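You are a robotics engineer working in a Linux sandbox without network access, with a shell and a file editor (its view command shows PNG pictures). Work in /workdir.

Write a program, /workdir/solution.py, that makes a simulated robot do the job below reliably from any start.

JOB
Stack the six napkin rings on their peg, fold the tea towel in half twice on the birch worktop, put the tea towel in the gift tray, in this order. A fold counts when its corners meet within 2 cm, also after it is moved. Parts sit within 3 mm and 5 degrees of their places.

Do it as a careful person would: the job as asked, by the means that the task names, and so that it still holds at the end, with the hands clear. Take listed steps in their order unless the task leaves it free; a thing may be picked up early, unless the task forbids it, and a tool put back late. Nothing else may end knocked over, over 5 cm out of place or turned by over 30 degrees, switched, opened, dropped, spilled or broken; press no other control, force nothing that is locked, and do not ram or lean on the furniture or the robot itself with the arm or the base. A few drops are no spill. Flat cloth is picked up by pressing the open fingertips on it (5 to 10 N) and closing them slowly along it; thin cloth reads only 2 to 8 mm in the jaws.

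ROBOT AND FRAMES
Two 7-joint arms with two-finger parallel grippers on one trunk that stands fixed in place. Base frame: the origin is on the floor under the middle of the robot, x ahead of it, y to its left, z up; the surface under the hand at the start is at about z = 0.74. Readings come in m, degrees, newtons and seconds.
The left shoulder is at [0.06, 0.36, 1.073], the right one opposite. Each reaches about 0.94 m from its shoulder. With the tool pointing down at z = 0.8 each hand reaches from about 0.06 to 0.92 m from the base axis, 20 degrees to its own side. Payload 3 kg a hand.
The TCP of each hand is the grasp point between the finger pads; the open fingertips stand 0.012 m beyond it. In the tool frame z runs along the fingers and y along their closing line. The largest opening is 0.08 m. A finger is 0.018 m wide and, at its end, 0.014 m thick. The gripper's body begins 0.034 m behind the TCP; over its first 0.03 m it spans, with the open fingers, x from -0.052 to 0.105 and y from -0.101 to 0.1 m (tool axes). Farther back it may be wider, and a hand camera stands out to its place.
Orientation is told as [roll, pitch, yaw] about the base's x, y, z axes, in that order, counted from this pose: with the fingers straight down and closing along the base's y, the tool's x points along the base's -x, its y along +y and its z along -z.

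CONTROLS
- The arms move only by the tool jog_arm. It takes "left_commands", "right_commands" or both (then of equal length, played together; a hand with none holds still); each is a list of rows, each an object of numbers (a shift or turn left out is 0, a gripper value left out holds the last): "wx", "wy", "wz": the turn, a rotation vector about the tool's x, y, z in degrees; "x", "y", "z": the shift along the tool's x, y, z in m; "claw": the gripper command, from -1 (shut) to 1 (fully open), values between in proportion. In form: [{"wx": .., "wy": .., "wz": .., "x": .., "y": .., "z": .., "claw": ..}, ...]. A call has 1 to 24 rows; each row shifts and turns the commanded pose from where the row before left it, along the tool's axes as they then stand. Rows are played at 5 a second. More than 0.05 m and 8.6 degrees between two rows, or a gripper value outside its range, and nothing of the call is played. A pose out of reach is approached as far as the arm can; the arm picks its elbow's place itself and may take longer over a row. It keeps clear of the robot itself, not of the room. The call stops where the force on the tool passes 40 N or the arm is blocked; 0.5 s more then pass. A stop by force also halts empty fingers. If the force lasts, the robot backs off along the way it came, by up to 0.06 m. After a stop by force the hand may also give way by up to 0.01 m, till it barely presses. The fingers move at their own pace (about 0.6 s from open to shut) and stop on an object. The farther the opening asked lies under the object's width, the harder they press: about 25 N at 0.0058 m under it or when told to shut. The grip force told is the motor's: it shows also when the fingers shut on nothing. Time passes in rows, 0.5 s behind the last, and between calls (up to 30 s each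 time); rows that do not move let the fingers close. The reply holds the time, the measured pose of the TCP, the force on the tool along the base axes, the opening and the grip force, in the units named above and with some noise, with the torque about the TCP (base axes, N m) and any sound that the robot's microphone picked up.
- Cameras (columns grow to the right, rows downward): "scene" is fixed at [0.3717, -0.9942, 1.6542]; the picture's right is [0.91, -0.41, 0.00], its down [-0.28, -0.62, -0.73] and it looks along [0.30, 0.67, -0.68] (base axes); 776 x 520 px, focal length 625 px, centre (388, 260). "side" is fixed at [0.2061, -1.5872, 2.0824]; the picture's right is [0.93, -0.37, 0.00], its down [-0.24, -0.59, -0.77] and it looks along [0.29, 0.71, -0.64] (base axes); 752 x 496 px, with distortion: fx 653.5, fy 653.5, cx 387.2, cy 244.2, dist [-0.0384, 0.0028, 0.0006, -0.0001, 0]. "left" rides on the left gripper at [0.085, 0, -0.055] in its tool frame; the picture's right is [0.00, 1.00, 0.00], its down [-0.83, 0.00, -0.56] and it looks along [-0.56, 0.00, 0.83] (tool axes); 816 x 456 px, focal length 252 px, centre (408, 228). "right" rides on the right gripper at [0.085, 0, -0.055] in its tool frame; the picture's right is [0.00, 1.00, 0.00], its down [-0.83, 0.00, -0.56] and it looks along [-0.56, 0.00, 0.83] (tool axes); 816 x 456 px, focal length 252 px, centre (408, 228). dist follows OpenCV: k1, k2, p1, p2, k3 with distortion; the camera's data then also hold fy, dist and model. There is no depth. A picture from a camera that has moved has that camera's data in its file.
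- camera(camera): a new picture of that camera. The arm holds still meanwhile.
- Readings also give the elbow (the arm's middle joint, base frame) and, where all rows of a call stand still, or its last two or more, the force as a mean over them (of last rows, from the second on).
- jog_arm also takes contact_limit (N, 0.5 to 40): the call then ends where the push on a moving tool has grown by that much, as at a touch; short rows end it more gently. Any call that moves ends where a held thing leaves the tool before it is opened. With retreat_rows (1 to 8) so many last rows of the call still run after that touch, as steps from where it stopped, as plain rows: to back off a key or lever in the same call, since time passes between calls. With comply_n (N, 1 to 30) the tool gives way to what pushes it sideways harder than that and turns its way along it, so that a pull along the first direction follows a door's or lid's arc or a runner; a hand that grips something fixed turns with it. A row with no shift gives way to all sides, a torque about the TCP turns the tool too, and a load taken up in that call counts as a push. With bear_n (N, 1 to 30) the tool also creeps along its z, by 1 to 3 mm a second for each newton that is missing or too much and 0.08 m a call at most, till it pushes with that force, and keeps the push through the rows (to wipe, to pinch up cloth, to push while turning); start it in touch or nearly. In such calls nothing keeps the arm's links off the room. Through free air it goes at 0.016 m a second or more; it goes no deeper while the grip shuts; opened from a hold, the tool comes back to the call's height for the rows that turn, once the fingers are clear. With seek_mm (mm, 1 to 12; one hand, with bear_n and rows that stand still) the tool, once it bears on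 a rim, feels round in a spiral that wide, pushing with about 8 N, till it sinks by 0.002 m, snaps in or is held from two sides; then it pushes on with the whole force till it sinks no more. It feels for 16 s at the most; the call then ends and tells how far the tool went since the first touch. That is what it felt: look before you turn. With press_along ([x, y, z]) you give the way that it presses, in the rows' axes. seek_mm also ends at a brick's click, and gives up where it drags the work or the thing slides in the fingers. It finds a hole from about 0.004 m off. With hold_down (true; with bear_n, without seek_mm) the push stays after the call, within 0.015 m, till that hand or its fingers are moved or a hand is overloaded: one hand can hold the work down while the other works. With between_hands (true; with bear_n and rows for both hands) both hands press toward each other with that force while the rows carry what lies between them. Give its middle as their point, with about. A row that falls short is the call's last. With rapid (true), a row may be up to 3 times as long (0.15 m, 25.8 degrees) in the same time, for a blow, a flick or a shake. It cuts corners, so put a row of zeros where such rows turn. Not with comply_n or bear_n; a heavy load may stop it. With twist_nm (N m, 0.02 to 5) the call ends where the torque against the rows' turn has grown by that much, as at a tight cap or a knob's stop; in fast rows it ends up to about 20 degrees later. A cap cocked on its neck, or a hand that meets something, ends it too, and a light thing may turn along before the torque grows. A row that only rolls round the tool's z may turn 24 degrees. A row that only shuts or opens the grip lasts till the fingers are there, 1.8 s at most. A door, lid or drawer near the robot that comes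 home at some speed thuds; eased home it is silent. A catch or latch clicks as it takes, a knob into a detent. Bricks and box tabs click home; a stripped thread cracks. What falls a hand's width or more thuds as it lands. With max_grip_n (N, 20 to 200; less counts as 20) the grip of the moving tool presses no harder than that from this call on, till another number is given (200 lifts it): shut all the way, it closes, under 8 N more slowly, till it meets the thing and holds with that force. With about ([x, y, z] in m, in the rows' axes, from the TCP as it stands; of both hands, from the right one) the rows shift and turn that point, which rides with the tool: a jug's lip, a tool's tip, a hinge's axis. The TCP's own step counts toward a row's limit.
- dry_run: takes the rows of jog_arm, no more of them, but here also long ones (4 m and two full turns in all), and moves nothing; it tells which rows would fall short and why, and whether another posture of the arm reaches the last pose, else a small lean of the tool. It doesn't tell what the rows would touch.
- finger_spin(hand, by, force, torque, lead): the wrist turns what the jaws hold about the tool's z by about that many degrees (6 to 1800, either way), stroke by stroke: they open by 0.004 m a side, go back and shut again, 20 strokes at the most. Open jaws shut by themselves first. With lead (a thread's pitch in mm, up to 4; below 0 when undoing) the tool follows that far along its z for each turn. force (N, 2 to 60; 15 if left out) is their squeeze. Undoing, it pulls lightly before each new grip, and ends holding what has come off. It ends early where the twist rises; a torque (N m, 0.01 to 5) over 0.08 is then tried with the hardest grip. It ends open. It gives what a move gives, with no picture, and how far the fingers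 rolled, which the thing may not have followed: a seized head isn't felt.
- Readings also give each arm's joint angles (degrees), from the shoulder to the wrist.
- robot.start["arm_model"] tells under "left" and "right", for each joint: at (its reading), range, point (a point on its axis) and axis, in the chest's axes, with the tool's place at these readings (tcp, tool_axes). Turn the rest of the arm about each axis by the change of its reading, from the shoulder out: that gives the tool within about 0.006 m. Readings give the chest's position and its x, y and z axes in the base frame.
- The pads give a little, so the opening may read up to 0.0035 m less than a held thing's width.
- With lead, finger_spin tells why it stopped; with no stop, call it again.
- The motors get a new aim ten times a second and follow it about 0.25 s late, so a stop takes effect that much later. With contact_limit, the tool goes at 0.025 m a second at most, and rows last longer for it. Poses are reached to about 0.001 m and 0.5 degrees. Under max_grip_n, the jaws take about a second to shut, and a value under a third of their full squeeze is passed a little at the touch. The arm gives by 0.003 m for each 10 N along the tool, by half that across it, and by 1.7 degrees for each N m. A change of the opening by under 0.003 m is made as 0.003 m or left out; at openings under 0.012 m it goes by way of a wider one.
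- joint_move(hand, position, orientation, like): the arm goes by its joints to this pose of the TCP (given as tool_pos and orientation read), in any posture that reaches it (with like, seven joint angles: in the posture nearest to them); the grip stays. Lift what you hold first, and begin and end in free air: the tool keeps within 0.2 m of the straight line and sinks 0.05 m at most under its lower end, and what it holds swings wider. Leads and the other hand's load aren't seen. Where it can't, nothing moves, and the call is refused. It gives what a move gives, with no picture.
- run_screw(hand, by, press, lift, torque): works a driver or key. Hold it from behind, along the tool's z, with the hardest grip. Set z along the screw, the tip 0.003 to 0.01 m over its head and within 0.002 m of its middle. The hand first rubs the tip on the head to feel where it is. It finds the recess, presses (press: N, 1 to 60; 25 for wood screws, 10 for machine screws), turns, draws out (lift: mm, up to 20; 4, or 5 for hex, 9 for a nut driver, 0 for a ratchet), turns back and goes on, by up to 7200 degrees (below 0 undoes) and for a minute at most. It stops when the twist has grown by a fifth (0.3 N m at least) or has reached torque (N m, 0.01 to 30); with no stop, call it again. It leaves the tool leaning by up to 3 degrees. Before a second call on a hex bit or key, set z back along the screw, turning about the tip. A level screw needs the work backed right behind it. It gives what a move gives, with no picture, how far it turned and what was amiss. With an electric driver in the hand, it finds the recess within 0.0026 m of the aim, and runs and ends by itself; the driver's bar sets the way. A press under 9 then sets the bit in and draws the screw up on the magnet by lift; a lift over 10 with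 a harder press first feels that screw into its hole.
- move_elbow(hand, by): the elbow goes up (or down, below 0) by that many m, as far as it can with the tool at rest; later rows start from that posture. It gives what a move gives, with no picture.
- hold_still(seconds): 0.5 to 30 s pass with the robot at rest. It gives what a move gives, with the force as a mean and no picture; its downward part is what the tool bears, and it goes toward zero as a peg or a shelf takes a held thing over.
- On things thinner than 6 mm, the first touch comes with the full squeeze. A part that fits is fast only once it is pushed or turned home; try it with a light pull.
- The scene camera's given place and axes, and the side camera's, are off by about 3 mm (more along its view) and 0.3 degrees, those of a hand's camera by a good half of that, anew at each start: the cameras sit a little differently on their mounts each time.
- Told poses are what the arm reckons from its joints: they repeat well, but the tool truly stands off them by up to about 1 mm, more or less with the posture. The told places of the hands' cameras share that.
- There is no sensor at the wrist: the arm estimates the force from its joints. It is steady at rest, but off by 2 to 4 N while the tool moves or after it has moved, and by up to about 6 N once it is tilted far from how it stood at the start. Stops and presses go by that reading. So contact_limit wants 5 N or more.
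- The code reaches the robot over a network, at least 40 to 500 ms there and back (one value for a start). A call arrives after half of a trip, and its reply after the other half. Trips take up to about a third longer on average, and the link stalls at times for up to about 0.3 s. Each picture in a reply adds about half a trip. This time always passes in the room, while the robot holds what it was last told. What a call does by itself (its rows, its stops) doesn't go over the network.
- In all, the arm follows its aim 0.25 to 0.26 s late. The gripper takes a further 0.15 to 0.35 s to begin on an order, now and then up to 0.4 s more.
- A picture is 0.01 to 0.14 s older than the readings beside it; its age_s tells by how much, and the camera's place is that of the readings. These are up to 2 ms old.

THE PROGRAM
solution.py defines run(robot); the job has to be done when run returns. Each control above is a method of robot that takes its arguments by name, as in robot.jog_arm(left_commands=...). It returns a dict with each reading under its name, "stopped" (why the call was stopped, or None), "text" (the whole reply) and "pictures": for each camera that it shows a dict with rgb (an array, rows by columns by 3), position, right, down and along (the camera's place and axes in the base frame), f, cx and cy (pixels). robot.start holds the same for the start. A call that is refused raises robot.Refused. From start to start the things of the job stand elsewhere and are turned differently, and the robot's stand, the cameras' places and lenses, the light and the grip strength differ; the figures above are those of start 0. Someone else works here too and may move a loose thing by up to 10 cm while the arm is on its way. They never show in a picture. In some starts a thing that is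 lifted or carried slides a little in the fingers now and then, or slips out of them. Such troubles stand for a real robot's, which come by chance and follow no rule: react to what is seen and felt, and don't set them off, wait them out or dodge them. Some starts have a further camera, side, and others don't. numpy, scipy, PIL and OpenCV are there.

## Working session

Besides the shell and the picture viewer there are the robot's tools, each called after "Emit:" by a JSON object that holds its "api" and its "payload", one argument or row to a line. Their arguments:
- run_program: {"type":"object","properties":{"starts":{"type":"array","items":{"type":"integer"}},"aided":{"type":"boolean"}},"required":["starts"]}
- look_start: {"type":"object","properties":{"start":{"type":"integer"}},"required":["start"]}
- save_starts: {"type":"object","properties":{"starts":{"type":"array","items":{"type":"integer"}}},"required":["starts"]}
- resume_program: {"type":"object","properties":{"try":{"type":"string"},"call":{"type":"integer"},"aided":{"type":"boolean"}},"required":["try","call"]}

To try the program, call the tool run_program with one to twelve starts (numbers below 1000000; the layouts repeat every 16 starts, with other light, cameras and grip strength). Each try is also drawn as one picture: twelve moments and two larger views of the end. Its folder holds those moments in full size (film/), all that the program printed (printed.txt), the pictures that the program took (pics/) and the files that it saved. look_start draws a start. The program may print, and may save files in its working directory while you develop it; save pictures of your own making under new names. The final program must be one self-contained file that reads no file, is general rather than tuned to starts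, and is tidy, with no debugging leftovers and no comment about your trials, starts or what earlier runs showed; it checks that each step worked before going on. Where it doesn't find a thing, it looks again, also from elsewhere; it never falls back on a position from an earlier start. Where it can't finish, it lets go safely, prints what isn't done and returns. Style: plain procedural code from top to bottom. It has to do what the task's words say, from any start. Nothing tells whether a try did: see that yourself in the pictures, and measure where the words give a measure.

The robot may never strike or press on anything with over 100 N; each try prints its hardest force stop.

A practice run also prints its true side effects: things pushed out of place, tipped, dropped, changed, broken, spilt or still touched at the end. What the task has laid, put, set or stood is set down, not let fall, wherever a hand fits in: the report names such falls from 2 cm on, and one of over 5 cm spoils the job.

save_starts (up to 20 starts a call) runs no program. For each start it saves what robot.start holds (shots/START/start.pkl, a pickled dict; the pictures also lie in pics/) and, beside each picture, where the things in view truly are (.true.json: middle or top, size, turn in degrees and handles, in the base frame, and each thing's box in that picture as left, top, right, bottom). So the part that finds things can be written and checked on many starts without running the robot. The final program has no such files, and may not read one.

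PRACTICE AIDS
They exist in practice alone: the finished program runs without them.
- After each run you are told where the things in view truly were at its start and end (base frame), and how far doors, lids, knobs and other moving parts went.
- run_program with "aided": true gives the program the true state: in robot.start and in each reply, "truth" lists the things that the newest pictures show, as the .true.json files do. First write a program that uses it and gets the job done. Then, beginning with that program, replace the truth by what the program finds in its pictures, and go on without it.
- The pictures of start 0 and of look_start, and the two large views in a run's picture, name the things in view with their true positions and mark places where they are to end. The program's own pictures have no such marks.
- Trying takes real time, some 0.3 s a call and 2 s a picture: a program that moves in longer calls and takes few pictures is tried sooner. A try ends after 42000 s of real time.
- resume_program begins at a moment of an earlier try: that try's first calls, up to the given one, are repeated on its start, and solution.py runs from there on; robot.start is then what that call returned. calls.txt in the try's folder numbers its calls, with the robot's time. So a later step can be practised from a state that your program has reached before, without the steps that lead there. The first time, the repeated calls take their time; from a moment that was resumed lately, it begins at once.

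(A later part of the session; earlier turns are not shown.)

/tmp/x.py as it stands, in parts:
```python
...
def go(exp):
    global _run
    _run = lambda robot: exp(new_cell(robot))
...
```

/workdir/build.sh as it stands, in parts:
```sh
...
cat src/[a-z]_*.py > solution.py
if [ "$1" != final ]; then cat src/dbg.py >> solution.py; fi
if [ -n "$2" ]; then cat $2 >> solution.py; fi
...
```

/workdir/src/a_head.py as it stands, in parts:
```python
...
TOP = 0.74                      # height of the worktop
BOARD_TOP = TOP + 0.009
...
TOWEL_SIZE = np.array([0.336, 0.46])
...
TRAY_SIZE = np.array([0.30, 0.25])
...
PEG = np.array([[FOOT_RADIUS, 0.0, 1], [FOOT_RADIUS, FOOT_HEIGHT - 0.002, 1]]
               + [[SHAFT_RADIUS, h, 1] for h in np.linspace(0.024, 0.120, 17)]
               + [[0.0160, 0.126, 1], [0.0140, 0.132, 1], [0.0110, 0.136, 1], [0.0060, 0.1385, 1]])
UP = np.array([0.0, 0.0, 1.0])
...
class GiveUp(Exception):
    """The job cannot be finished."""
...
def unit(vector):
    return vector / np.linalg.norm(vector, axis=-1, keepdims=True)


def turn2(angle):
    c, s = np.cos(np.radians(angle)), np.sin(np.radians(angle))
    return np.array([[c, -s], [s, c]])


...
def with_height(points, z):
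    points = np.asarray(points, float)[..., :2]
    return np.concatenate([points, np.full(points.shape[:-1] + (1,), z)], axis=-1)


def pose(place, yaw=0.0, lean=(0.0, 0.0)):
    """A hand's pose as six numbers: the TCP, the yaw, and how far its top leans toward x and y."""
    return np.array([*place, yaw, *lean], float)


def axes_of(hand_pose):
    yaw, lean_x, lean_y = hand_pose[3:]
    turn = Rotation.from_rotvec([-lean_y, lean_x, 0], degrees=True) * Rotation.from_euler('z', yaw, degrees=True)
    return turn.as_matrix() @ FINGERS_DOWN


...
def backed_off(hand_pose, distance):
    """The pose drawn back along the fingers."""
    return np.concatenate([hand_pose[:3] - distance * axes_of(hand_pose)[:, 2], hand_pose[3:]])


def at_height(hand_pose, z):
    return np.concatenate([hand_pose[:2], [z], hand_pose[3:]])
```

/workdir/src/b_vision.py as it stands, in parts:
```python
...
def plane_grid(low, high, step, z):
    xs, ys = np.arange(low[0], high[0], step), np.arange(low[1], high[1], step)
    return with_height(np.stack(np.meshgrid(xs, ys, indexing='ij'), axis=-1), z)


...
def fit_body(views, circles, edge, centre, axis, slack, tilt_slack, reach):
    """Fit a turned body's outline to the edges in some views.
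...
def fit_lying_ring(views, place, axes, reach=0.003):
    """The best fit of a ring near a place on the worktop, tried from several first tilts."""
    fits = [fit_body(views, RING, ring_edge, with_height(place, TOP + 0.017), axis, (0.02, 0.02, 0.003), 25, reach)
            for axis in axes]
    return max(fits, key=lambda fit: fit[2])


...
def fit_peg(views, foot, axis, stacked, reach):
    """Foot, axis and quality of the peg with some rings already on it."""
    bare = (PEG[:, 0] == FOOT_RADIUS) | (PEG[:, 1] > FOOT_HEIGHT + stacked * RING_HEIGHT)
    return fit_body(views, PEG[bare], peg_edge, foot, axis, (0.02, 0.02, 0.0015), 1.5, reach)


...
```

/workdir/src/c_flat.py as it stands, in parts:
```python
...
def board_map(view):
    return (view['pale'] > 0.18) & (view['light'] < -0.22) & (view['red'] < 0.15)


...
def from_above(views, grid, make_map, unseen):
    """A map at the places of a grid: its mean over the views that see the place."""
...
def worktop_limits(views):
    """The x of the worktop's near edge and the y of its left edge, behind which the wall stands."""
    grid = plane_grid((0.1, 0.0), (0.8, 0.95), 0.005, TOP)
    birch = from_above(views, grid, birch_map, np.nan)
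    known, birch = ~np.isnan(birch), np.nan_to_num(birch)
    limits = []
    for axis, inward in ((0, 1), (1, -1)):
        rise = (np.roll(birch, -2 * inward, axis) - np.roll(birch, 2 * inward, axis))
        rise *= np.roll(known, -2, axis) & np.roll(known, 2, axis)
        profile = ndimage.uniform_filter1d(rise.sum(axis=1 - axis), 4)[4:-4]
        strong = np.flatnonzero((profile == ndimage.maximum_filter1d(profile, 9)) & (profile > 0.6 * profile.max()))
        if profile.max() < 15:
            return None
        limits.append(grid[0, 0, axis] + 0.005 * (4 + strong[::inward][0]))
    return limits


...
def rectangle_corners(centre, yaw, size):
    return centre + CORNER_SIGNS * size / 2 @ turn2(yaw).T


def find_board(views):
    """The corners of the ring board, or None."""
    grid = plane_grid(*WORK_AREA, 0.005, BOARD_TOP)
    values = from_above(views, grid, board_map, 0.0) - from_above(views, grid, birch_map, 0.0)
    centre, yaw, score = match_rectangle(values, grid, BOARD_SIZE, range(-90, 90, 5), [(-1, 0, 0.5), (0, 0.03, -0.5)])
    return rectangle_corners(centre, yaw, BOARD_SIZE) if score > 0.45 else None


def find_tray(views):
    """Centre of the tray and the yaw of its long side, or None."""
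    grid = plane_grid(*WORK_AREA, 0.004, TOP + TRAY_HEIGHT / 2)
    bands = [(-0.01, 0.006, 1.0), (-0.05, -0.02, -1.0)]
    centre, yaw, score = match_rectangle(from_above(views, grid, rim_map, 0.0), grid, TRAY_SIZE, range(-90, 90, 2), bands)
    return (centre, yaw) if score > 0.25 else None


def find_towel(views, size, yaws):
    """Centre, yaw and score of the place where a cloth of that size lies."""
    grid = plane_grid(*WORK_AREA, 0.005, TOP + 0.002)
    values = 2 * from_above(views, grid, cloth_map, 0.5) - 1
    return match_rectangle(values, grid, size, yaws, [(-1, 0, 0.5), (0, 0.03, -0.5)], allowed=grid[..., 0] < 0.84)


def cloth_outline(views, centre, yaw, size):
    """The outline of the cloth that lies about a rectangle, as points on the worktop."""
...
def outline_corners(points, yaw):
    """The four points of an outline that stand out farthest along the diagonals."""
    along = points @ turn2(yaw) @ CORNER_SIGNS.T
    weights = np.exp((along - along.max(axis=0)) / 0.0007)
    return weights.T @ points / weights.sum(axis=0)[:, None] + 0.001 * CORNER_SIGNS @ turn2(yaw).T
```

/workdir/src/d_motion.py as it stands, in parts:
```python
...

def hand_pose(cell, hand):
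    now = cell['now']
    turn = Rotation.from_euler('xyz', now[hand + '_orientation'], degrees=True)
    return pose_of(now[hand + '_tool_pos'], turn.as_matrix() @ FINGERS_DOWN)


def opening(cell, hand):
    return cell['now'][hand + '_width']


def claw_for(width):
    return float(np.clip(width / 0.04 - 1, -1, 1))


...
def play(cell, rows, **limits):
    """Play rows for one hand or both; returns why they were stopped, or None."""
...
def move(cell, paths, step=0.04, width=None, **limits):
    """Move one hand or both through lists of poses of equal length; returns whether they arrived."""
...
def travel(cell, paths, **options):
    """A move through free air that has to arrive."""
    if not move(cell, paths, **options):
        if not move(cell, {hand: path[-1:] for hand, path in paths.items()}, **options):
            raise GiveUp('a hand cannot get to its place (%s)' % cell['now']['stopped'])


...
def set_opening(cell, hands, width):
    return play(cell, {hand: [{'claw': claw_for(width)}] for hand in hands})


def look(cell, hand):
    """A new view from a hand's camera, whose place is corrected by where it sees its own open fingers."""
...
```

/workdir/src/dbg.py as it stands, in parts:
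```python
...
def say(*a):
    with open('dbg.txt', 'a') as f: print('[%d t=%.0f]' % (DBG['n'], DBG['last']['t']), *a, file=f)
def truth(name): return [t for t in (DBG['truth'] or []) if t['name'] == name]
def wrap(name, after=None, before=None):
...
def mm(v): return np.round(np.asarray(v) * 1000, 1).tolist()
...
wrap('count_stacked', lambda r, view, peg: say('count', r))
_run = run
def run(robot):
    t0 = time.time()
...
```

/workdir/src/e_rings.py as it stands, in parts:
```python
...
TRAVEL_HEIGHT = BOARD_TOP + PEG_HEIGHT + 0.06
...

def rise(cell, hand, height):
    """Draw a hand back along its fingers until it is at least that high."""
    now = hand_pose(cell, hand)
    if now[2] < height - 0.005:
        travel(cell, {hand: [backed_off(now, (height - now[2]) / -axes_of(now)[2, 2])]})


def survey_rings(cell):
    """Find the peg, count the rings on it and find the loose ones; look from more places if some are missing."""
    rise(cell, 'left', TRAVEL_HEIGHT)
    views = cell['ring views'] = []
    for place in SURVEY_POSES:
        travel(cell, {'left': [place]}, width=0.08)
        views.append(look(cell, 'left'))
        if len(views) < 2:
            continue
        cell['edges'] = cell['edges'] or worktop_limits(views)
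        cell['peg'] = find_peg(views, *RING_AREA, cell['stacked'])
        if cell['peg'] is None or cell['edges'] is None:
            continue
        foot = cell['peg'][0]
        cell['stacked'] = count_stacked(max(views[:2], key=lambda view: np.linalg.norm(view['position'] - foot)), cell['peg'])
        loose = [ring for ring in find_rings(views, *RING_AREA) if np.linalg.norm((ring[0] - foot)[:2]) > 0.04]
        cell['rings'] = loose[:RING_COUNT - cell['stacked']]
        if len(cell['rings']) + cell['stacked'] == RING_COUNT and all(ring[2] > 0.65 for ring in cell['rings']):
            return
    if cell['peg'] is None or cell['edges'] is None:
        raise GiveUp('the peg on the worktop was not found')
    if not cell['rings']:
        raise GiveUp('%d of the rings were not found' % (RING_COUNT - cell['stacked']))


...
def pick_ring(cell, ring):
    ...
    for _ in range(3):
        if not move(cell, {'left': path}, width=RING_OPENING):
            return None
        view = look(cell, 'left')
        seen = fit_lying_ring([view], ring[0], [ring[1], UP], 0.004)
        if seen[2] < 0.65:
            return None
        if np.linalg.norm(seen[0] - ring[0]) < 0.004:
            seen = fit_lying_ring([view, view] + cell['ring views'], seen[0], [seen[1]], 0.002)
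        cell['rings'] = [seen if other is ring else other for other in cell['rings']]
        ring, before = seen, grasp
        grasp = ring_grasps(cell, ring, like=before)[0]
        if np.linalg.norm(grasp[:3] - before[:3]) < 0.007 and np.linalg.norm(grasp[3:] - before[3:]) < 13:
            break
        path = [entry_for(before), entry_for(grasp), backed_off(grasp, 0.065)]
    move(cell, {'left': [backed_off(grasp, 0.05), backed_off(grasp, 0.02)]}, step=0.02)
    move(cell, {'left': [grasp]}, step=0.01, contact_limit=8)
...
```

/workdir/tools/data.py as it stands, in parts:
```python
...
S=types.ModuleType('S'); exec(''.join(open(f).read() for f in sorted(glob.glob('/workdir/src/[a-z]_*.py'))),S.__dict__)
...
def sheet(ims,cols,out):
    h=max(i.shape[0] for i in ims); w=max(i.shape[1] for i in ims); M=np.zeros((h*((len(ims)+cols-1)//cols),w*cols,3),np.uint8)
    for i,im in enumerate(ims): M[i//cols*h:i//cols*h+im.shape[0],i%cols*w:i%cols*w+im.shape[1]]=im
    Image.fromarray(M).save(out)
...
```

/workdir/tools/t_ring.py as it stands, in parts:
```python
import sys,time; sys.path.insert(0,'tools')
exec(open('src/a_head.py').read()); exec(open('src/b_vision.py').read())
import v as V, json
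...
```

View /workdir/view/a.png

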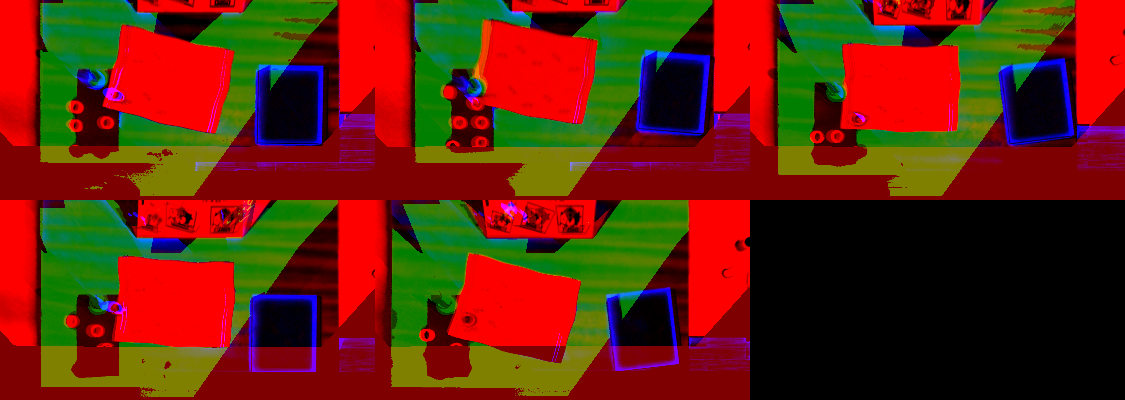

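```bash
cd /workdir && cat >> src/d_motion.py <<'E'
def rise(cell, hands, height):
    """Draw hands back along their fingers until they are at least that high."""
    poses = {hand: hand_pose(cell, hand) for hand in hands}
    paths = {hand: [backed_off(now, (height - now[2]) / -axes_of(now)[2, 2])]
             for hand, now in poses.items() if now[2] < height - 0.005}
    if paths:
        travel(cell, paths)


def set_left_posture(cell, joints):
    """Swing the left elbow into a posture, with the arm stretched out so that the elbow stays off the wall."""
    rise(cell, ['left'], STRETCHED_OUT[2])
    travel(cell, {'left': [STRETCHED_OUT]}, width=0.08)
    cell['now'] = cell['robot'].joint_move(hand='left', position=STRETCHED_OUT[:3].tolist(),
                                           orientation=[0.0, 0.0, 0.0], like=joints)


E
python3 - <<'E'
s=open('src/d_motion.py').read()
s=s.replace('''def hand_pose(cell, hand):''','''HANDS = ('left', 'right')
STRETCHED_OUT = pose((0.66, 0.3, 1.0))
ELBOW_INWARD = [66.0, 30.0, -68.0, 110.0, 33.0, 62.0, -16.0]        # joint angles at that pose
ELBOW_UP = [6.0, 13.0, 0.0, 112.0, 0.0, 55.0, 6.0]


def hand_pose(cell, hand):''',1)
open('src/d_motion.py','w').write(s)
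s=open('src/e_rings.py').read()
i=s.index('def rise('); j=s.index('def survey_rings')
s=s[:i]+s[j:]
s=s.replace("rise(cell, 'left',","rise(cell, ['left'],")
s=s.replace("seen = fit_lying_ring([view, view] + cell['ring views'], seen[0], [seen[1]], 0.002)","seen = fit_lying_ring([view, view] + cell['ring views'], seen[0], [seen[1], ring[1], UP], 0.002)")
open('src/e_rings.py','w').write(s)
s=open('src/b_vision.py').read()
s=s.replace("return fit_body(views, PEG[bare], peg_edge, foot, axis, (0.02, 0.02, 0.0015), 1.5, reach)","return fit_body(views, PEG[bare], peg_edge, with_height(foot, BOARD_TOP), axis, (0.02, 0.02, 0.0015), 1.5, reach)")
open('src/b_vision.py','w').write(s)
s=open('src/c_flat.py').read()
s=s.replace("limits.append(grid[0, 0, axis] + 0.005 * (4 + strong[::inward][0]))","limits.append(grid[0, 0, axis] + 0.005 * (4 + strong[::inward][0]) + 0.008 * inward)")
open('src/c_flat.py','w').write(s)
E
cat > src/f_towel.py <<'E'
# ---------------------------------------------------------------- folding the towel

LOOK_HEIGHT, HOVER_HEIGHT, TOUCH_HEIGHT = 1.05, TOP + 0.12, TOP + 0.018
HALF_SIZE, PACKET_SIZE = TOWEL_SIZE * [1, 0.5], TOWEL_SIZE * 0.5
P = dict(off1=0.004, off2=0.004, w1=0.04, w2=0.07, w3=0.06, half1=0.143, half2=0.09, A=-60.0)


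def abreast(middle, half_gap, angle, yaws):
    """Poses of both hands either side of a point; at angle zero the left hand is on the left."""
    aside = with_height(turn2(angle) @ [0, half_gap], 0.0)
    return {'left': pose(middle + aside, angle + yaws[0]), 'right': pose(middle - aside, angle + yaws[1])}


def carry(cell, stations, half_gap, yaws, step, **options):
    """Move both hands as if joined by a bar, through stations (x, y, z, angle); returns whether they arrived."""
    stations = np.array(stations, float)
    way = []
    for begin, end in zip(stations[:-1], stations[1:]):
        length = np.linalg.norm((end - begin) * [1, 1, 1, np.radians(1.5 * half_gap)])
        way += [abreast(one[:3], half_gap, one[3], yaws) for one in np.linspace(begin, end, int(length / step) + 2)[1:]]
    return move(cell, {hand: [poses[hand] for poses in way] for hand in HANDS}, **options)


def look_down(cell, centre):
    """Views from both hands, side by side over a place."""
    rise(cell, HANDS, TRAVEL_HEIGHT)
    middle = with_height(np.clip(centre - [0.05, 0], [0.42, -0.12], [0.68, 0.14]), LOOK_HEIGHT)
    goal = abreast(middle, 0.15, 0.0, (0.0, 0.0))
    parted = {hand: hand_pose(cell, hand) for hand in HANDS}
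    gap = max(0.3 - (parted['left'][1] - parted['right'][1]), 0.0)
    parted['left'][1:3] = parted['left'][1] + gap / 2, LOOK_HEIGHT
    parted['right'][1:3] = parted['right'][1] - gap / 2, LOOK_HEIGHT
    travel(cell, {hand: [parted[hand], goal[hand]] for hand in HANDS}, width=0.08)
    return [look(cell, hand) for hand in HANDS]


def see_towel(cell, near, size, yaws):
    """The towel's centre, yaw, corners and outline, for a towel expected at that size near a place."""
    for _ in range(3):
        views = look_down(cell, near)
        centre, yaw, score = find_towel(views, size, yaws)
        if np.linalg.norm(centre - near) < 0.06:
            break
        near = centre
    points = cloth_outline(views, centre, yaw, size)
    if points is None:
        raise GiveUp('the towel was not found')
    return {'centre': centre, 'yaw': yaw, 'score': score, 'corners': outline_corners(points, yaw), 'outline': points}


def see_tray(cell):
    rise(cell, ['right'], LOOK_HEIGHT)
    views = []
    for place in ((0.45, -0.38), (0.55, -0.45), (0.42, -0.25)):
        travel(cell, {'right': [pose((*place, LOOK_HEIGHT + 0.03))]}, width=0.08)
        views.append(look(cell, 'right'))
        cell['tray'] = find_tray(views)
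        if cell['tray']:
            return
    raise GiveUp('the gift tray was not found')


def tray_edge(cell):
    return rectangle_corners(*cell['tray'], TRAY_SIZE)[:, 1].max()


def hover(cell, places, width):
    """Bring hands above their places: first turned and set apart in x while high up, then together and down."""
    paths = {}
    for hand, place in places.items():
        now = hand_pose(cell, hand)
        paths[hand] = [np.array([place[0], now[1], now[2] - 0.04, *place[3:]]), at_height(place, HOVER_HEIGHT)]
    travel(cell, paths, width=width)


def press(cell, places, force):
    """Set the fingertips on the cloth and bear on it."""
    move(cell, {hand: [at_height(place, TOUCH_HEIGHT)] for hand, place in places.items()}, step=0.03)
    play(cell, {hand: [{}] * 6 for hand in places}, bear_n=force)


def slide(cell, starts, ends):
    """Draw the cloth along the worktop under open fingertips."""
    press(cell, starts, 5)
    move(cell, {hand: [at_height(end, hand_pose(cell, hand)[2])] for hand, end in ends.items()}, step=0.01, bear_n=5)
    rise(cell, ends, HOVER_HEIGHT)


def pinch(cell, places, width):
    """Gather a pleat between the fingers; returns the thickness that each hand holds."""
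    press(cell, places, 7)
    rows = [{'claw': claw_for(gap)} for gap in np.arange(width - 0.006, 0.011, -0.006)] + [{'claw': -1.0}, {}]
    play(cell, {hand: rows for hand in places}, bear_n=7)
    return [opening(cell, hand) for hand in places]


def pull_off_board(cell, towel):
    """Draw the towel lengthwise to the free stretch between the board and the tray."""
    frame = turn2(towel['yaw'])
    corners = rectangle_corners(towel['centre'], towel['yaw'], TOWEL_SIZE)
    distance = min(towel['centre'][1] - (cell['board'][:, 1].min() + tray_edge(cell)) / 2,
                   corners[:, 1].min() - tray_edge(cell) - 0.01) / frame[1, 1]
    if distance < 0.015:
        return False
    start, end = ({'right': pose(with_height(towel['centre'] + frame @ [0, -0.19 - more], TOP), towel['yaw'] + 90)}
                  for more in (0.0, distance))
    hover(cell, start, 0.08)
    slide(cell, start, end)
    return True


def square_towel(cell, towel):
    """Draw the towel by its near edge to where both hands reach all of it, and turn it square."""
    goal = np.array([max(cell['edges'][0] + 0.19, 0.53), (cell['board'][:, 1].min() + tray_edge(cell)) / 2])
    goal[1] = np.clip(goal[1], towel['centre'][1] - 0.03, towel['centre'][1] + 0.03)
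    starts, ends = (abreast(with_height(centre + turn2(yaw) @ [-0.14, 0], TOP), 0.16, yaw, (0.0, 0.0))
                    for centre, yaw in ((towel['centre'], towel['yaw']), (goal, 0.0)))
    hover(cell, starts, 0.08)
    slide(cell, starts, ends)
    return goal


def first_fold(cell, towel):
    """Lift the towel by its middle line, so that its halves hang together, and lay it down again."""
    corners = towel['corners']
    lengthwise = unit(corners[2] + corners[3] - corners[0] - corners[1])
    angle = np.degrees(np.arctan2(*lengthwise[::-1])) - 180
    middle = with_height(corners.mean(axis=0) + P['off1'] * -lengthwise, TOP)
    places = abreast(middle, P['half1'], angle, (90.0, 90.0))
    hover(cell, places, P['w1'])
    held = pinch(cell, places, P['w1'])
    x, y = middle[:2]
    carry(cell, [(x, y, TOP + 0.014, angle), (x, y, 0.99, angle)], P['half1'], (90.0, 90.0), 0.018)
    carry(cell, [(x, y, 0.99, angle), (x, y + 0.12, 0.99, -90), (x, y + 0.07, 0.965, -90), (x, y - 0.18, 0.767, -90)],
          P['half1'], (90.0, 90.0), 0.012)
    set_opening(cell, HANDS, 0.02)
    carry(cell, [(x, y - 0.18, 0.767, -90), (x, y - 0.21, 0.767, -90), (x, y - 0.21, 0.8, -90)], P['half1'], (90.0, 90.0), 0.012)
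    return np.array([x, y - 0.06])


def second_fold(cell, towel):
    """The same across the first fold, turned in the air so that the new crease faces the tray."""
    corners = towel['corners']
    across = unit(corners[2] - corners[3])
    angle = np.degrees(np.arctan2(*across[::-1]))
    middle = (corners[2] + corners[3]) / 2 + turn2(angle) @ [P['off2'], -HALF_SIZE[1] / 2 + 0.002]
    places = abreast(with_height(middle, TOP), P['half2'], angle, (-90.0, 90.0))
    hover(cell, places, P['w2'])
    held = pinch(cell, places, P['w2'])
    heading = P['A']
    end = np.array([0.56, max(tray_edge(cell) + 0.12, -0.12)])
    def station(back, z):
        return (*(end - back * turn2(heading)[:, 0]), z, heading)
    carry(cell, [(*middle, TOP + 0.014, angle), (*middle, 0.92, angle)], P['half2'], (-90.0, 90.0), 0.015)
    carry(cell, [(*middle, 0.92, angle), station(0.21, 0.92), station(0.17, 0.885), station(0.0, 0.772)],
          P['half2'], (-90.0, 90.0), 0.012)
    set_opening(cell, HANDS, 0.03)
    carry(cell, [station(0.0, 0.772), station(-0.04, 0.772), station(-0.04, 0.8)], P['half2'], (-90.0, 90.0), 0.015)
    return np.array(station(0.08, 0.0)[:2])


def put_in_tray(cell, packet):
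    """Take the folded towel by its last crease and draw it over the tray's wall and down into it."""
    corners = packet['corners']
    heading = np.degrees(np.arctan2(*(corners[2] + corners[3] - corners[0] - corners[1])[::-1])) - 90
    start = corners.mean(axis=0) + (PACKET_SIZE[0] / 2 - 0.028) * turn2(heading)[:, 0]
    centre, last_heading = cell['tray'][0], cell['tray'][1] - 90
    ahead = turn2(last_heading)[:, 0]
    place = {'right': pose(with_height(start, TOP), heading + 90)}
    hover(cell, place, P['w3'])
    held = pinch(cell, place, P['w3'])
    path = [pose(with_height(start, 0.83), heading + 90)]
    path += [pose(with_height(centre + way * ahead, z), last_heading + 90) for way, z in ((-0.14, 0.83), (-0.05, 0.83), (0.055, 0.775))]
    move(cell, {'right': path}, step=0.01)
    set_opening(cell, ['right'], 0.03)
    move(cell, {'right': [pose(with_height(centre + 0.065 * ahead, z), last_heading + 90) for z in (0.785, 0.86)]}, step=0.01)


def fold_towel(cell):
    towel = see_towel(cell, np.array([0.64, 0.08]), TOWEL_SIZE, range(-45, 46, 3))
    if pull_off_board(cell, towel):
        towel = see_towel(cell, towel['centre'] - [0, 0.07], TOWEL_SIZE, range(-45, 46, 3))
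    towel = see_towel(cell, square_towel(cell, towel), TOWEL_SIZE, range(-45, 46, 3))
    towel = see_towel(cell, first_fold(cell, towel), HALF_SIZE, range(-45, 46, 3))
    packet = see_towel(cell, second_fold(cell, towel), PACKET_SIZE, range(-105, -14, 3))
    travel(cell, {'left': [pose((0.55, 0.25, LOOK_HEIGHT))]})
    put_in_tray(cell, packet)


E
python3 - <<'E'
s=open('src/dbg.py').read()
s=s.replace("_run = run\n",'''def tw_txt():
    t = truth('tea towel')
    if not t: return 'no truth'
    t = t[0]; C = np.array(t['own_corners']); D = [round(1000*np.linalg.norm(C[i]-C[j])) for i, j in ((0,1),(2,3),(0,3),(1,2),(0,2),(1,3))]
    return '%s top %s d %s' % (np.round(C*1000).astype(int).tolist(), t['top_z'], D)
def _see(r, cell, near, size, yaws):
    C = r['corners']
    say('see', mm(size), 'q%.2f' % r['score'], 'yaw', r['yaw'], np.round(C*1000).astype(int).tolist(), 'sides', [round(1000*np.linalg.norm(C[i]-C[j])) for i, j in ((0,1),(2,3),(0,3),(1,2),(0,2),(1,3))]); say('    true', tw_txt())
wrap('see_towel', _see)
wrap('pinch', lambda r, cell, places, width: say('pinch', mm(r), [np.round(p[[0,1,3]], 3).tolist() for p in places.values()], 'elbow', cell['now']['left_elbow']))
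_run = run
''')
open('src/dbg.py','w').write(s)
E
cat > exp/x3.py <<'E'
def exp(cell):
    see_tray(cell)
    views = []
    for p in (pose((0.42, 0.36, 1.03), lean=(5, 0)), pose((0.55, 0.3, 1.03))):
        travel(cell, {'left': [p]}, width=.08); views.append(look(cell, 'left'))
    cell['edges'] = worktop_limits(views); cell['board'] = find_board(views)
    say(cell['edges'], cell['board'].tolist(), cell['tray'])
    set_left_posture(cell, ELBOW_UP)
    fold_towel(cell)
    travel(cell, {'right': [pose(with_height(cell['tray'][0] - [.05, 0], 1.05))]}, width=.08); look(cell, 'right'); say('end', tw_txt(), truth('gift tray'))
go(exp)
E
cat exp/h.py exp/x3.py > /tmp/x.py; ./build.sh dbg /tmp/x.py
```

```text
1097 solution.py
```

Emit:
{"api": "run_program", "payload": {
  "starts": [42,46,33,58],
  "aided": true
}}

```text
start 42: the program ran to its end; ended at 36 s after 23 calls; force stops 0; side effects: none; picture: runs/019_start42/film.png
truly, at the start (base frame, m): napkin ring middle [0.302, 0.423, 0.758], turned 164.0 degrees; napkin ring middle [0.28, 0.53, 0.754], turned 173.0 degrees; napkin ring middle [0.397, 0.393, 0.758], turned -40.0 degrees; napkin ring middle [0.404, 0.497, 0.758], turned -60.0 degrees; napkin ring middle [0.469, 0.359, 0.754], turned -175.0 degrees; napkin ring middle [0.483, 0.531, 0.758], turned 170.0 degrees; tea towel middle [0.664, 0.173, 0.741], its own corners [[0.82, 0.418, 0.741], [0.485, 0.395, 0.752], [0.512, -0.063, 0.741], [0.845, -0.042, 0.747]], 100% lying open; birch worktop top [0.648, 0.09, 0.74], turned -90.0 degrees; gift tray top [0.5, -0.345, 0.744], turned -96.0 degrees; wooden peg middle [0.57, 0.455, 0.818], turned -90.0 degrees; ring board middle [0.453, 0.455, 0.744], turned -90.0 degrees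; card leaflet middle [0.942, 0.09, 0.873], turned -90.0 degrees
truly, at the end (base frame, m): napkin ring middle [0.302, 0.423, 0.758], turned 164.0 degrees; napkin ring middle [0.28, 0.53, 0.754], turned 173.0 degrees; napkin ring middle [0.397, 0.393, 0.758], turned -40.0 degrees; napkin ring middle [0.404, 0.497, 0.758], turned -60.0 degrees; napkin ring middle [0.469, 0.359, 0.754], turned -174.0 degrees; napkin ring middle [0.483, 0.531, 0.758], turned 170.0 degrees; tea towel middle [0.666, 0.086, 0.741], its own corners [[0.822, 0.332, 0.741], [0.486, 0.31, 0.741], [0.515, -0.15, 0.741], [0.848, -0.124, 0.753]], 100% lying open; birch worktop top [0.648, 0.09, 0.74], turned -90.0 degrees; gift tray top [0.5, -0.345, 0.744], turned -96.0 degrees; wooden peg middle [0.57, 0.455, 0.818], turned -90.0 degrees; ring board middle [0.453, 0.455, 0.744], turned -90.0 degrees; card leaflet middle [0.942, 0.09, 0.873], turned -90.0 degrees; gift tray middle [0.5, -0.345, 0.752], turned -96.0 degrees
= lambda robot: exp(new_cell(robot))
                         ~~~^^^^^^^^^^^^^^^^^
  File "solution.py", line 1095, in exp
    fold_towel(cell)
    ~~~~~~~~~~^^^^^^
  File "solution.py", line 977, in fold_towel
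    towel = see_towel(cell, square_towel(cell, towel), TOWEL_SIZE, range(-45, 46, 3))
                            ~~~~~~~~~~~~^^^^^^^^^^^^^
  File "solution.py", line 908, in square_towel
    goal = np.array([max(cell['edges'][0] + 0.19, 0.53), (cell['board'][:, 1].min() + tray_edge(cell)) / 2])
                         ~~~~~~~~~~~~~^^^
TypeError: 'NoneType' object is not subscriptable

start 46: the program ran to its end; ended at 151 s after 71 calls; force stops 0; side effects: none; picture: runs/019_start46/film.png
truly, at the start (base frame, m): napkin ring middle [0.381, 0.271, 0.755], turned 112.0 degrees; napkin ring middle [0.426, 0.347, 0.758], turned 160.0 degrees; napkin ring middle [0.469, 0.216, 0.755], turned 92.0 degrees; napkin ring middle [0.504, 0.347, 0.758], turned -60.0 degrees; napkin ring middle [0.581, 0.263, 0.759], turned 9.0 degrees; napkin ring middle [0.582, 0.347, 0.758], turned 80.0 degrees; tea towel middle [0.667, 0.009, 0.741], its own corners [[0.864, 0.223, 0.741], [0.53, 0.259, 0.75], [0.476, -0.197, 0.741], [0.81, -0.235, 0.741]], 100% lying open; birch worktop top [0.748, -0.06, 0.74], turned -90.0 degrees; gift tray top [0.567, -0.487, 0.744], turned -85.0 degrees; ring board middle [0.553, 0.305, 0.744], turned -90.0 degrees; wooden peg middle [0.67, 0.305, 0.818], turned -90.0 degrees; gift tray middle [0.567, -0.487, 0.752], turned -85.0 degrees
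truly, at the end (base frame, m): napkin ring middle [0.381, 0.271, 0.755], turned 112.0 degrees; napkin ring middle [0.426, 0.347, 0.758], turned 160.0 degrees; napkin ring middle [0.469, 0.216, 0.755], turned 92.0 degrees; napkin ring middle [0.504, 0.347, 0.758], turned -60.0 degrees; napkin ring middle [0.582, 0.262, 0.758], turned 10.0 degrees; napkin ring middle [0.582, 0.347, 0.758], turned 80.0 degrees; tea towel middle [0.566, -0.497, 0.749], its own corners [[0.681, -0.43, 0.745], [0.686, -0.418, 0.745], [0.676, -0.412, 0.745], [0.665, -0.424, 0.746]], 26% lying open; birch worktop top [0.748, -0.06, 0.74], turned -90.0 degrees; gift tray top [0.567, -0.487, 0.744], turned -85.0 degrees; wooden peg middle [0.67, 0.305, 0.818], turned -90.0 degrees; gift tray middle [0.567, -0.487, 0.752], turned -85.0 degrees; ring board middle [0.553, 0.305, 0.744], turned -90.0 degrees
truly, parts that move: pink box inner wall turns from 90 (shut) to 0 (open) degrees: 0 at the start, 0 to 0 on the way, 0 at the end; pink box right front ear turns from 90 (shut) to 0 (open) degrees: -0 at the start, -0 to -0 on the way, -0 at the end; pink box wall top turns from 90 (shut) to 0 (open) degrees: -0 at the start, -0 to -0 on the way, -0 at the end

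start 33: the program ran to its end; ended at 9 s after 7 calls; force stops 0; side effects: none; picture: runs/019_start33/film.png
truly, at the start (base frame, m): napkin ring middle [0.289, 0.271, 0.757], turned -130.0 degrees; napkin ring middle [0.307, 0.39, 0.755], turned 133.0 degrees; napkin ring middle [0.438, 0.257, 0.758], turned 174.0 degrees; napkin ring middle [0.404, 0.347, 0.758], turned -60.0 degrees; napkin ring middle [0.511, 0.219, 0.756], turned -48.0 degrees; napkin ring middle [0.57, 0.392, 0.756], turned 92.0 degrees; tea towel middle [0.688, 0.034, 0.742], its own corners [[0.859, 0.268, 0.741], [0.526, 0.261, 0.768], [0.522, -0.19, 0.741], [0.851, -0.191, 0.757]], 100% lying open; birch worktop top [0.648, -0.06, 0.74], turned -90.0 degrees; gift tray top [0.48, -0.49, 0.744], turned -101.0 degrees; wooden peg middle [0.57, 0.305, 0.818], turned -90.0 degrees; ring board middle [0.453, 0.305, 0.744], turned -90.0 degrees; card leaflet middle [0.942, -0.06, 0.873], turned -90.0 degrees
truly, at the end (base frame, m): napkin ring middle [0.289, 0.271, 0.757], turned -130.0 degrees; napkin ring middle [0.307, 0.39, 0.755], turned 133.0 degrees; napkin ring middle [0.438, 0.257, 0.758], turned 174.0 degrees; napkin ring middle [0.404, 0.347, 0.758], turned -60.0 degrees; napkin ring middle [0.511, 0.219, 0.756], turned -48.0 degrees; napkin ring middle [0.57, 0.392, 0.756], turned 92.0 degrees; tea towel middle [0.688, 0.034, 0.742], its own corners [[0.859, 0.268, 0.741], [0.526, 0.261, 0.768], [0.522, -0.19, 0.741], [0.851, -0.191, 0.757]], 100% lying open; birch worktop top [0.648, -0.06, 0.74], turned -90.0 degrees; gift tray top [0.48, -0.49, 0.744], turned -101.0 degrees; wooden peg middle [0.57, 0.305, 0.818], turned -90.0 degrees;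 ring board middle [0.453, 0.305, 0.744], turned -90.0 degrees; gift tray middle [0.48, -0.49, 0.752], turned -101.0 degrees
Traceback (most recent call last):
  File "solution.py", line 1062, in run
    try: _run(Proxy(robot))
         ~~~~^^^^^^^^^^^^^^
  File "solution.py", line 1086, in <lambda>
    _run = lambda robot: exp(new_cell(robot))
                         ~~~^^^^^^^^^^^^^^^^^
  File "solution.py", line 1093, in exp
    say(cell['edges'], cell['board'].tolist(), cell['tray'])
                       ^^^^^^^^^^^^^^^^^^^^
AttributeError: 'NoneType' object has no attribute 'tolist'

start 58: the program ran to its end; ended at 9 s after 6 calls; force stops 0; side effects: none; picture: runs/019_start58/film.png
truly, at the start (base frame, m): napkin ring middle [0.302, 0.423, 0.758], turned 164.0 degrees; napkin ring middle [0.28, 0.531, 0.754], turned 173.0 degrees; napkin ring middle [0.397, 0.393, 0.758], turned -40.0 degrees; napkin ring middle [0.404, 0.497, 0.758], turned -60.0 degrees; napkin ring middle [0.469, 0.359, 0.754], turned -175.0 degrees; napkin ring middle [0.483, 0.531, 0.758], turned 170.0 degrees; tea towel middle [0.664, 0.173, 0.741], its own corners [[0.82, 0.418, 0.741], [0.484, 0.395, 0.752], [0.512, -0.063, 0.741], [0.845, -0.041, 0.747]], 100% lying open; birch worktop top [0.648, 0.09, 0.74], turned -90.0 degrees; gift tray top [0.5, -0.344, 0.744], turned -96.0 degrees; wooden peg middle [0.57, 0.455, 0.818], turned -90.0 degrees; ring board middle [0.453, 0.455, 0.744], turned -90.0 degrees
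truly, at the end (base frame, m): napkin ring middle [0.302, 0.423, 0.758], turned 164.0 degrees; napkin ring middle [0.28, 0.531, 0.754], turned 173.0 degrees; napkin ring middle [0.397, 0.393, 0.758], turned -40.0 degrees; napkin ring middle [0.404, 0.497, 0.758], turned -60.0 degrees; napkin ring middle [0.469, 0.359, 0.754], turned -175.0 degrees; napkin ring middle [0.483, 0.531, 0.758], turned 170.0 degrees; tea towel middle [0.664, 0.173, 0.741], its own corners [[0.82, 0.418, 0.741], [0.484, 0.395, 0.752], [0.512, -0.063, 0.741], [0.845, -0.041, 0.747]], 100% lying open; birch worktop top [0.648, 0.09, 0.74], turned -90.0 degrees; gift tray top [0.5, -0.344, 0.744], turned -96.0 degrees; wooden peg middle [0.57, 0.455, 0.818], turned -90.0 degrees; ring board middle [0.453, 0.455, 0.744], turned -90.0 degrees; gift tray middle [0.5, -0.344, 0.752], turned -96.0 degrees
Traceback (most recent call last):
  File "solution.py", line 1062, in run
    try: _run(Proxy(robot))
         ~~~~^^^^^^^^^^^^^^
  File "solution.py", line 1086, in <lambda>
    _run = lambda robot: exp(new_cell(robot))
                         ~~~^^^^^^^^^^^^^^^^^
  File "solution.py", line 1093, in exp
    say(cell['edges'], cell['board'].tolist(), cell['tray'])
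                       ^^^^^^^^^^^^^^^^^^^^
AttributeError: 'NoneType' object has no attribute 'tolist'
```

```bash
cd /workdir; cut -c1-250 runs/019_start46/dbg.txt; python3 - <<'E'
import sys; sys.path.insert(0,'tools')
from data import *
ims=[]
for run in ('019_start33','019_start58','019_start42'):
    v=[w[2] for w in views(run)][1:3]
    g=S.plane_grid((.1,-.2),(1,.8),.003,S.TOP)
    ims+=[v[0]['rgb'][::-1,::-1],(np.dstack([S.from_above(v,g,S.board_map,.3),S.from_above(v,g,S.birch_map,.3),S.from_above(v,g,S.cloth_map,.3)])[::-1,::-1]*255).astype(np.uint8)]
    print(run,[ (round(float(np.median(x['pale'][m])),2),round(float(np.median(x['light'][m])),2)) for x in v for m in [S.board_map(x)]])
sheet(ims,2,'view/a.png')
E
```

```text
[6 t=5] [np.float64(0.358), np.float64(0.532)] [[0.39000000000000024, 0.23000000000000093], [0.7100000000000003, 0.23000000000000093], [0.7100000000000003, 0.39000000000000096], [0.39000000000000024, 0.39000000000000096]] (array([ 0.568, -0.482]), 6.
[14 t=13] see [336.0, 460.0] q0.71 yaw -6.0 [[484, -198], [812, -235], [865, 223], [559, 293]] sides [330, 314, 496, 461, 567, 586]
[14 t=13]     true [[864, 223, 741], [530, 259, 750], [476, -197, 741], [810, -235, 741]] top 0.752 d [336, 336, 461, 459, 572, 568]
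[23 t=30] see [336.0, 460.0] q0.74 yaw -6.0 [[487, -262], [805, -297], [856, 161], [522, 197]] sides [320, 336, 461, 461, 562, 569]
[23 t=30]     true [[855, 161, 741], [521, 197, 741], [468, -259, 741], [803, -297, 741]] top 0.743 d [336, 337, 461, 459, 571, 569]
[32 t=46] see [336.0, 460.0] q0.71 yaw 0.0 [[374, -280], [713, -283], [717, 179], [379, 179]] sides [339, 338, 458, 461, 572, 570]
[32 t=46]     true [[716, 179, 741], [378, 180, 741], [374, -279, 741], [711, -283, 741]] top 0.743 d [338, 337, 462, 459, 572, 570]
[36 t=61] pinch [2.0, 2.2] [[0.689, -0.057, -0.561], [0.403, -0.054, -0.561]] elbow [0.3331, 0.193, 1.1409]
[46 t=80] see [336.0, 230.0] q0.78 yaw -3.0 [[371, -212], [715, -215], [720, 16], [383, 23]] sides [344, 337, 235, 232, 417, 408]
[46 t=80]     true [[719, 17, 741], [382, 22, 741], [385, 14, 741], [721, 2, 741]] top 0.757 d [337, 336, 15, 9, 334, 340]
[50 t=99] pinch [3.9, 7.3] [[0.555, -0.003, -91.061], [0.552, -0.183, 88.939]] elbow [0.297, 0.2299, 1.2558]
[59 t=122] see [168.0, 230.0] q0.73 yaw -60.0 [[385, -52], [481, -213], [677, -93], [586, 59]] sides [187, 177, 229, 229, 294, 291]
[59 t=122]     true [[597, 35, 741], [585, 59, 741], [577, 55, 741], [575, 36, 742]] top 0.759 d [27, 19, 22, 9, 28, 25]
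[64 t=133] pinch [4.8] [[0.56, -0.123, 30.171]] elbow [0.103, 0.3358, 1.3961]
[71 t=151] end [[681, -430, 745], [686, -418, 745], [676, -412, 745], [665, -424, 746]] top 0.778 d [13, 16, 17, 12, 19, 22] [{'name': 'gift tray', 'top': [0.567, -0.487, 0.744], 'size': [0.242, 0.292], 'yaw': -85.0}, {'name': 'gift tray', 'centre': 
[71 t=151] end, real time 531.3434801101685
019_start33 [(0.33, -0.4), (0.32, -0.41)]
019_start58 [(0.32, -0.36), (0.31, -0.35)]
019_start42 [(0.34, -0.33), (0.31, -0.33)]
```

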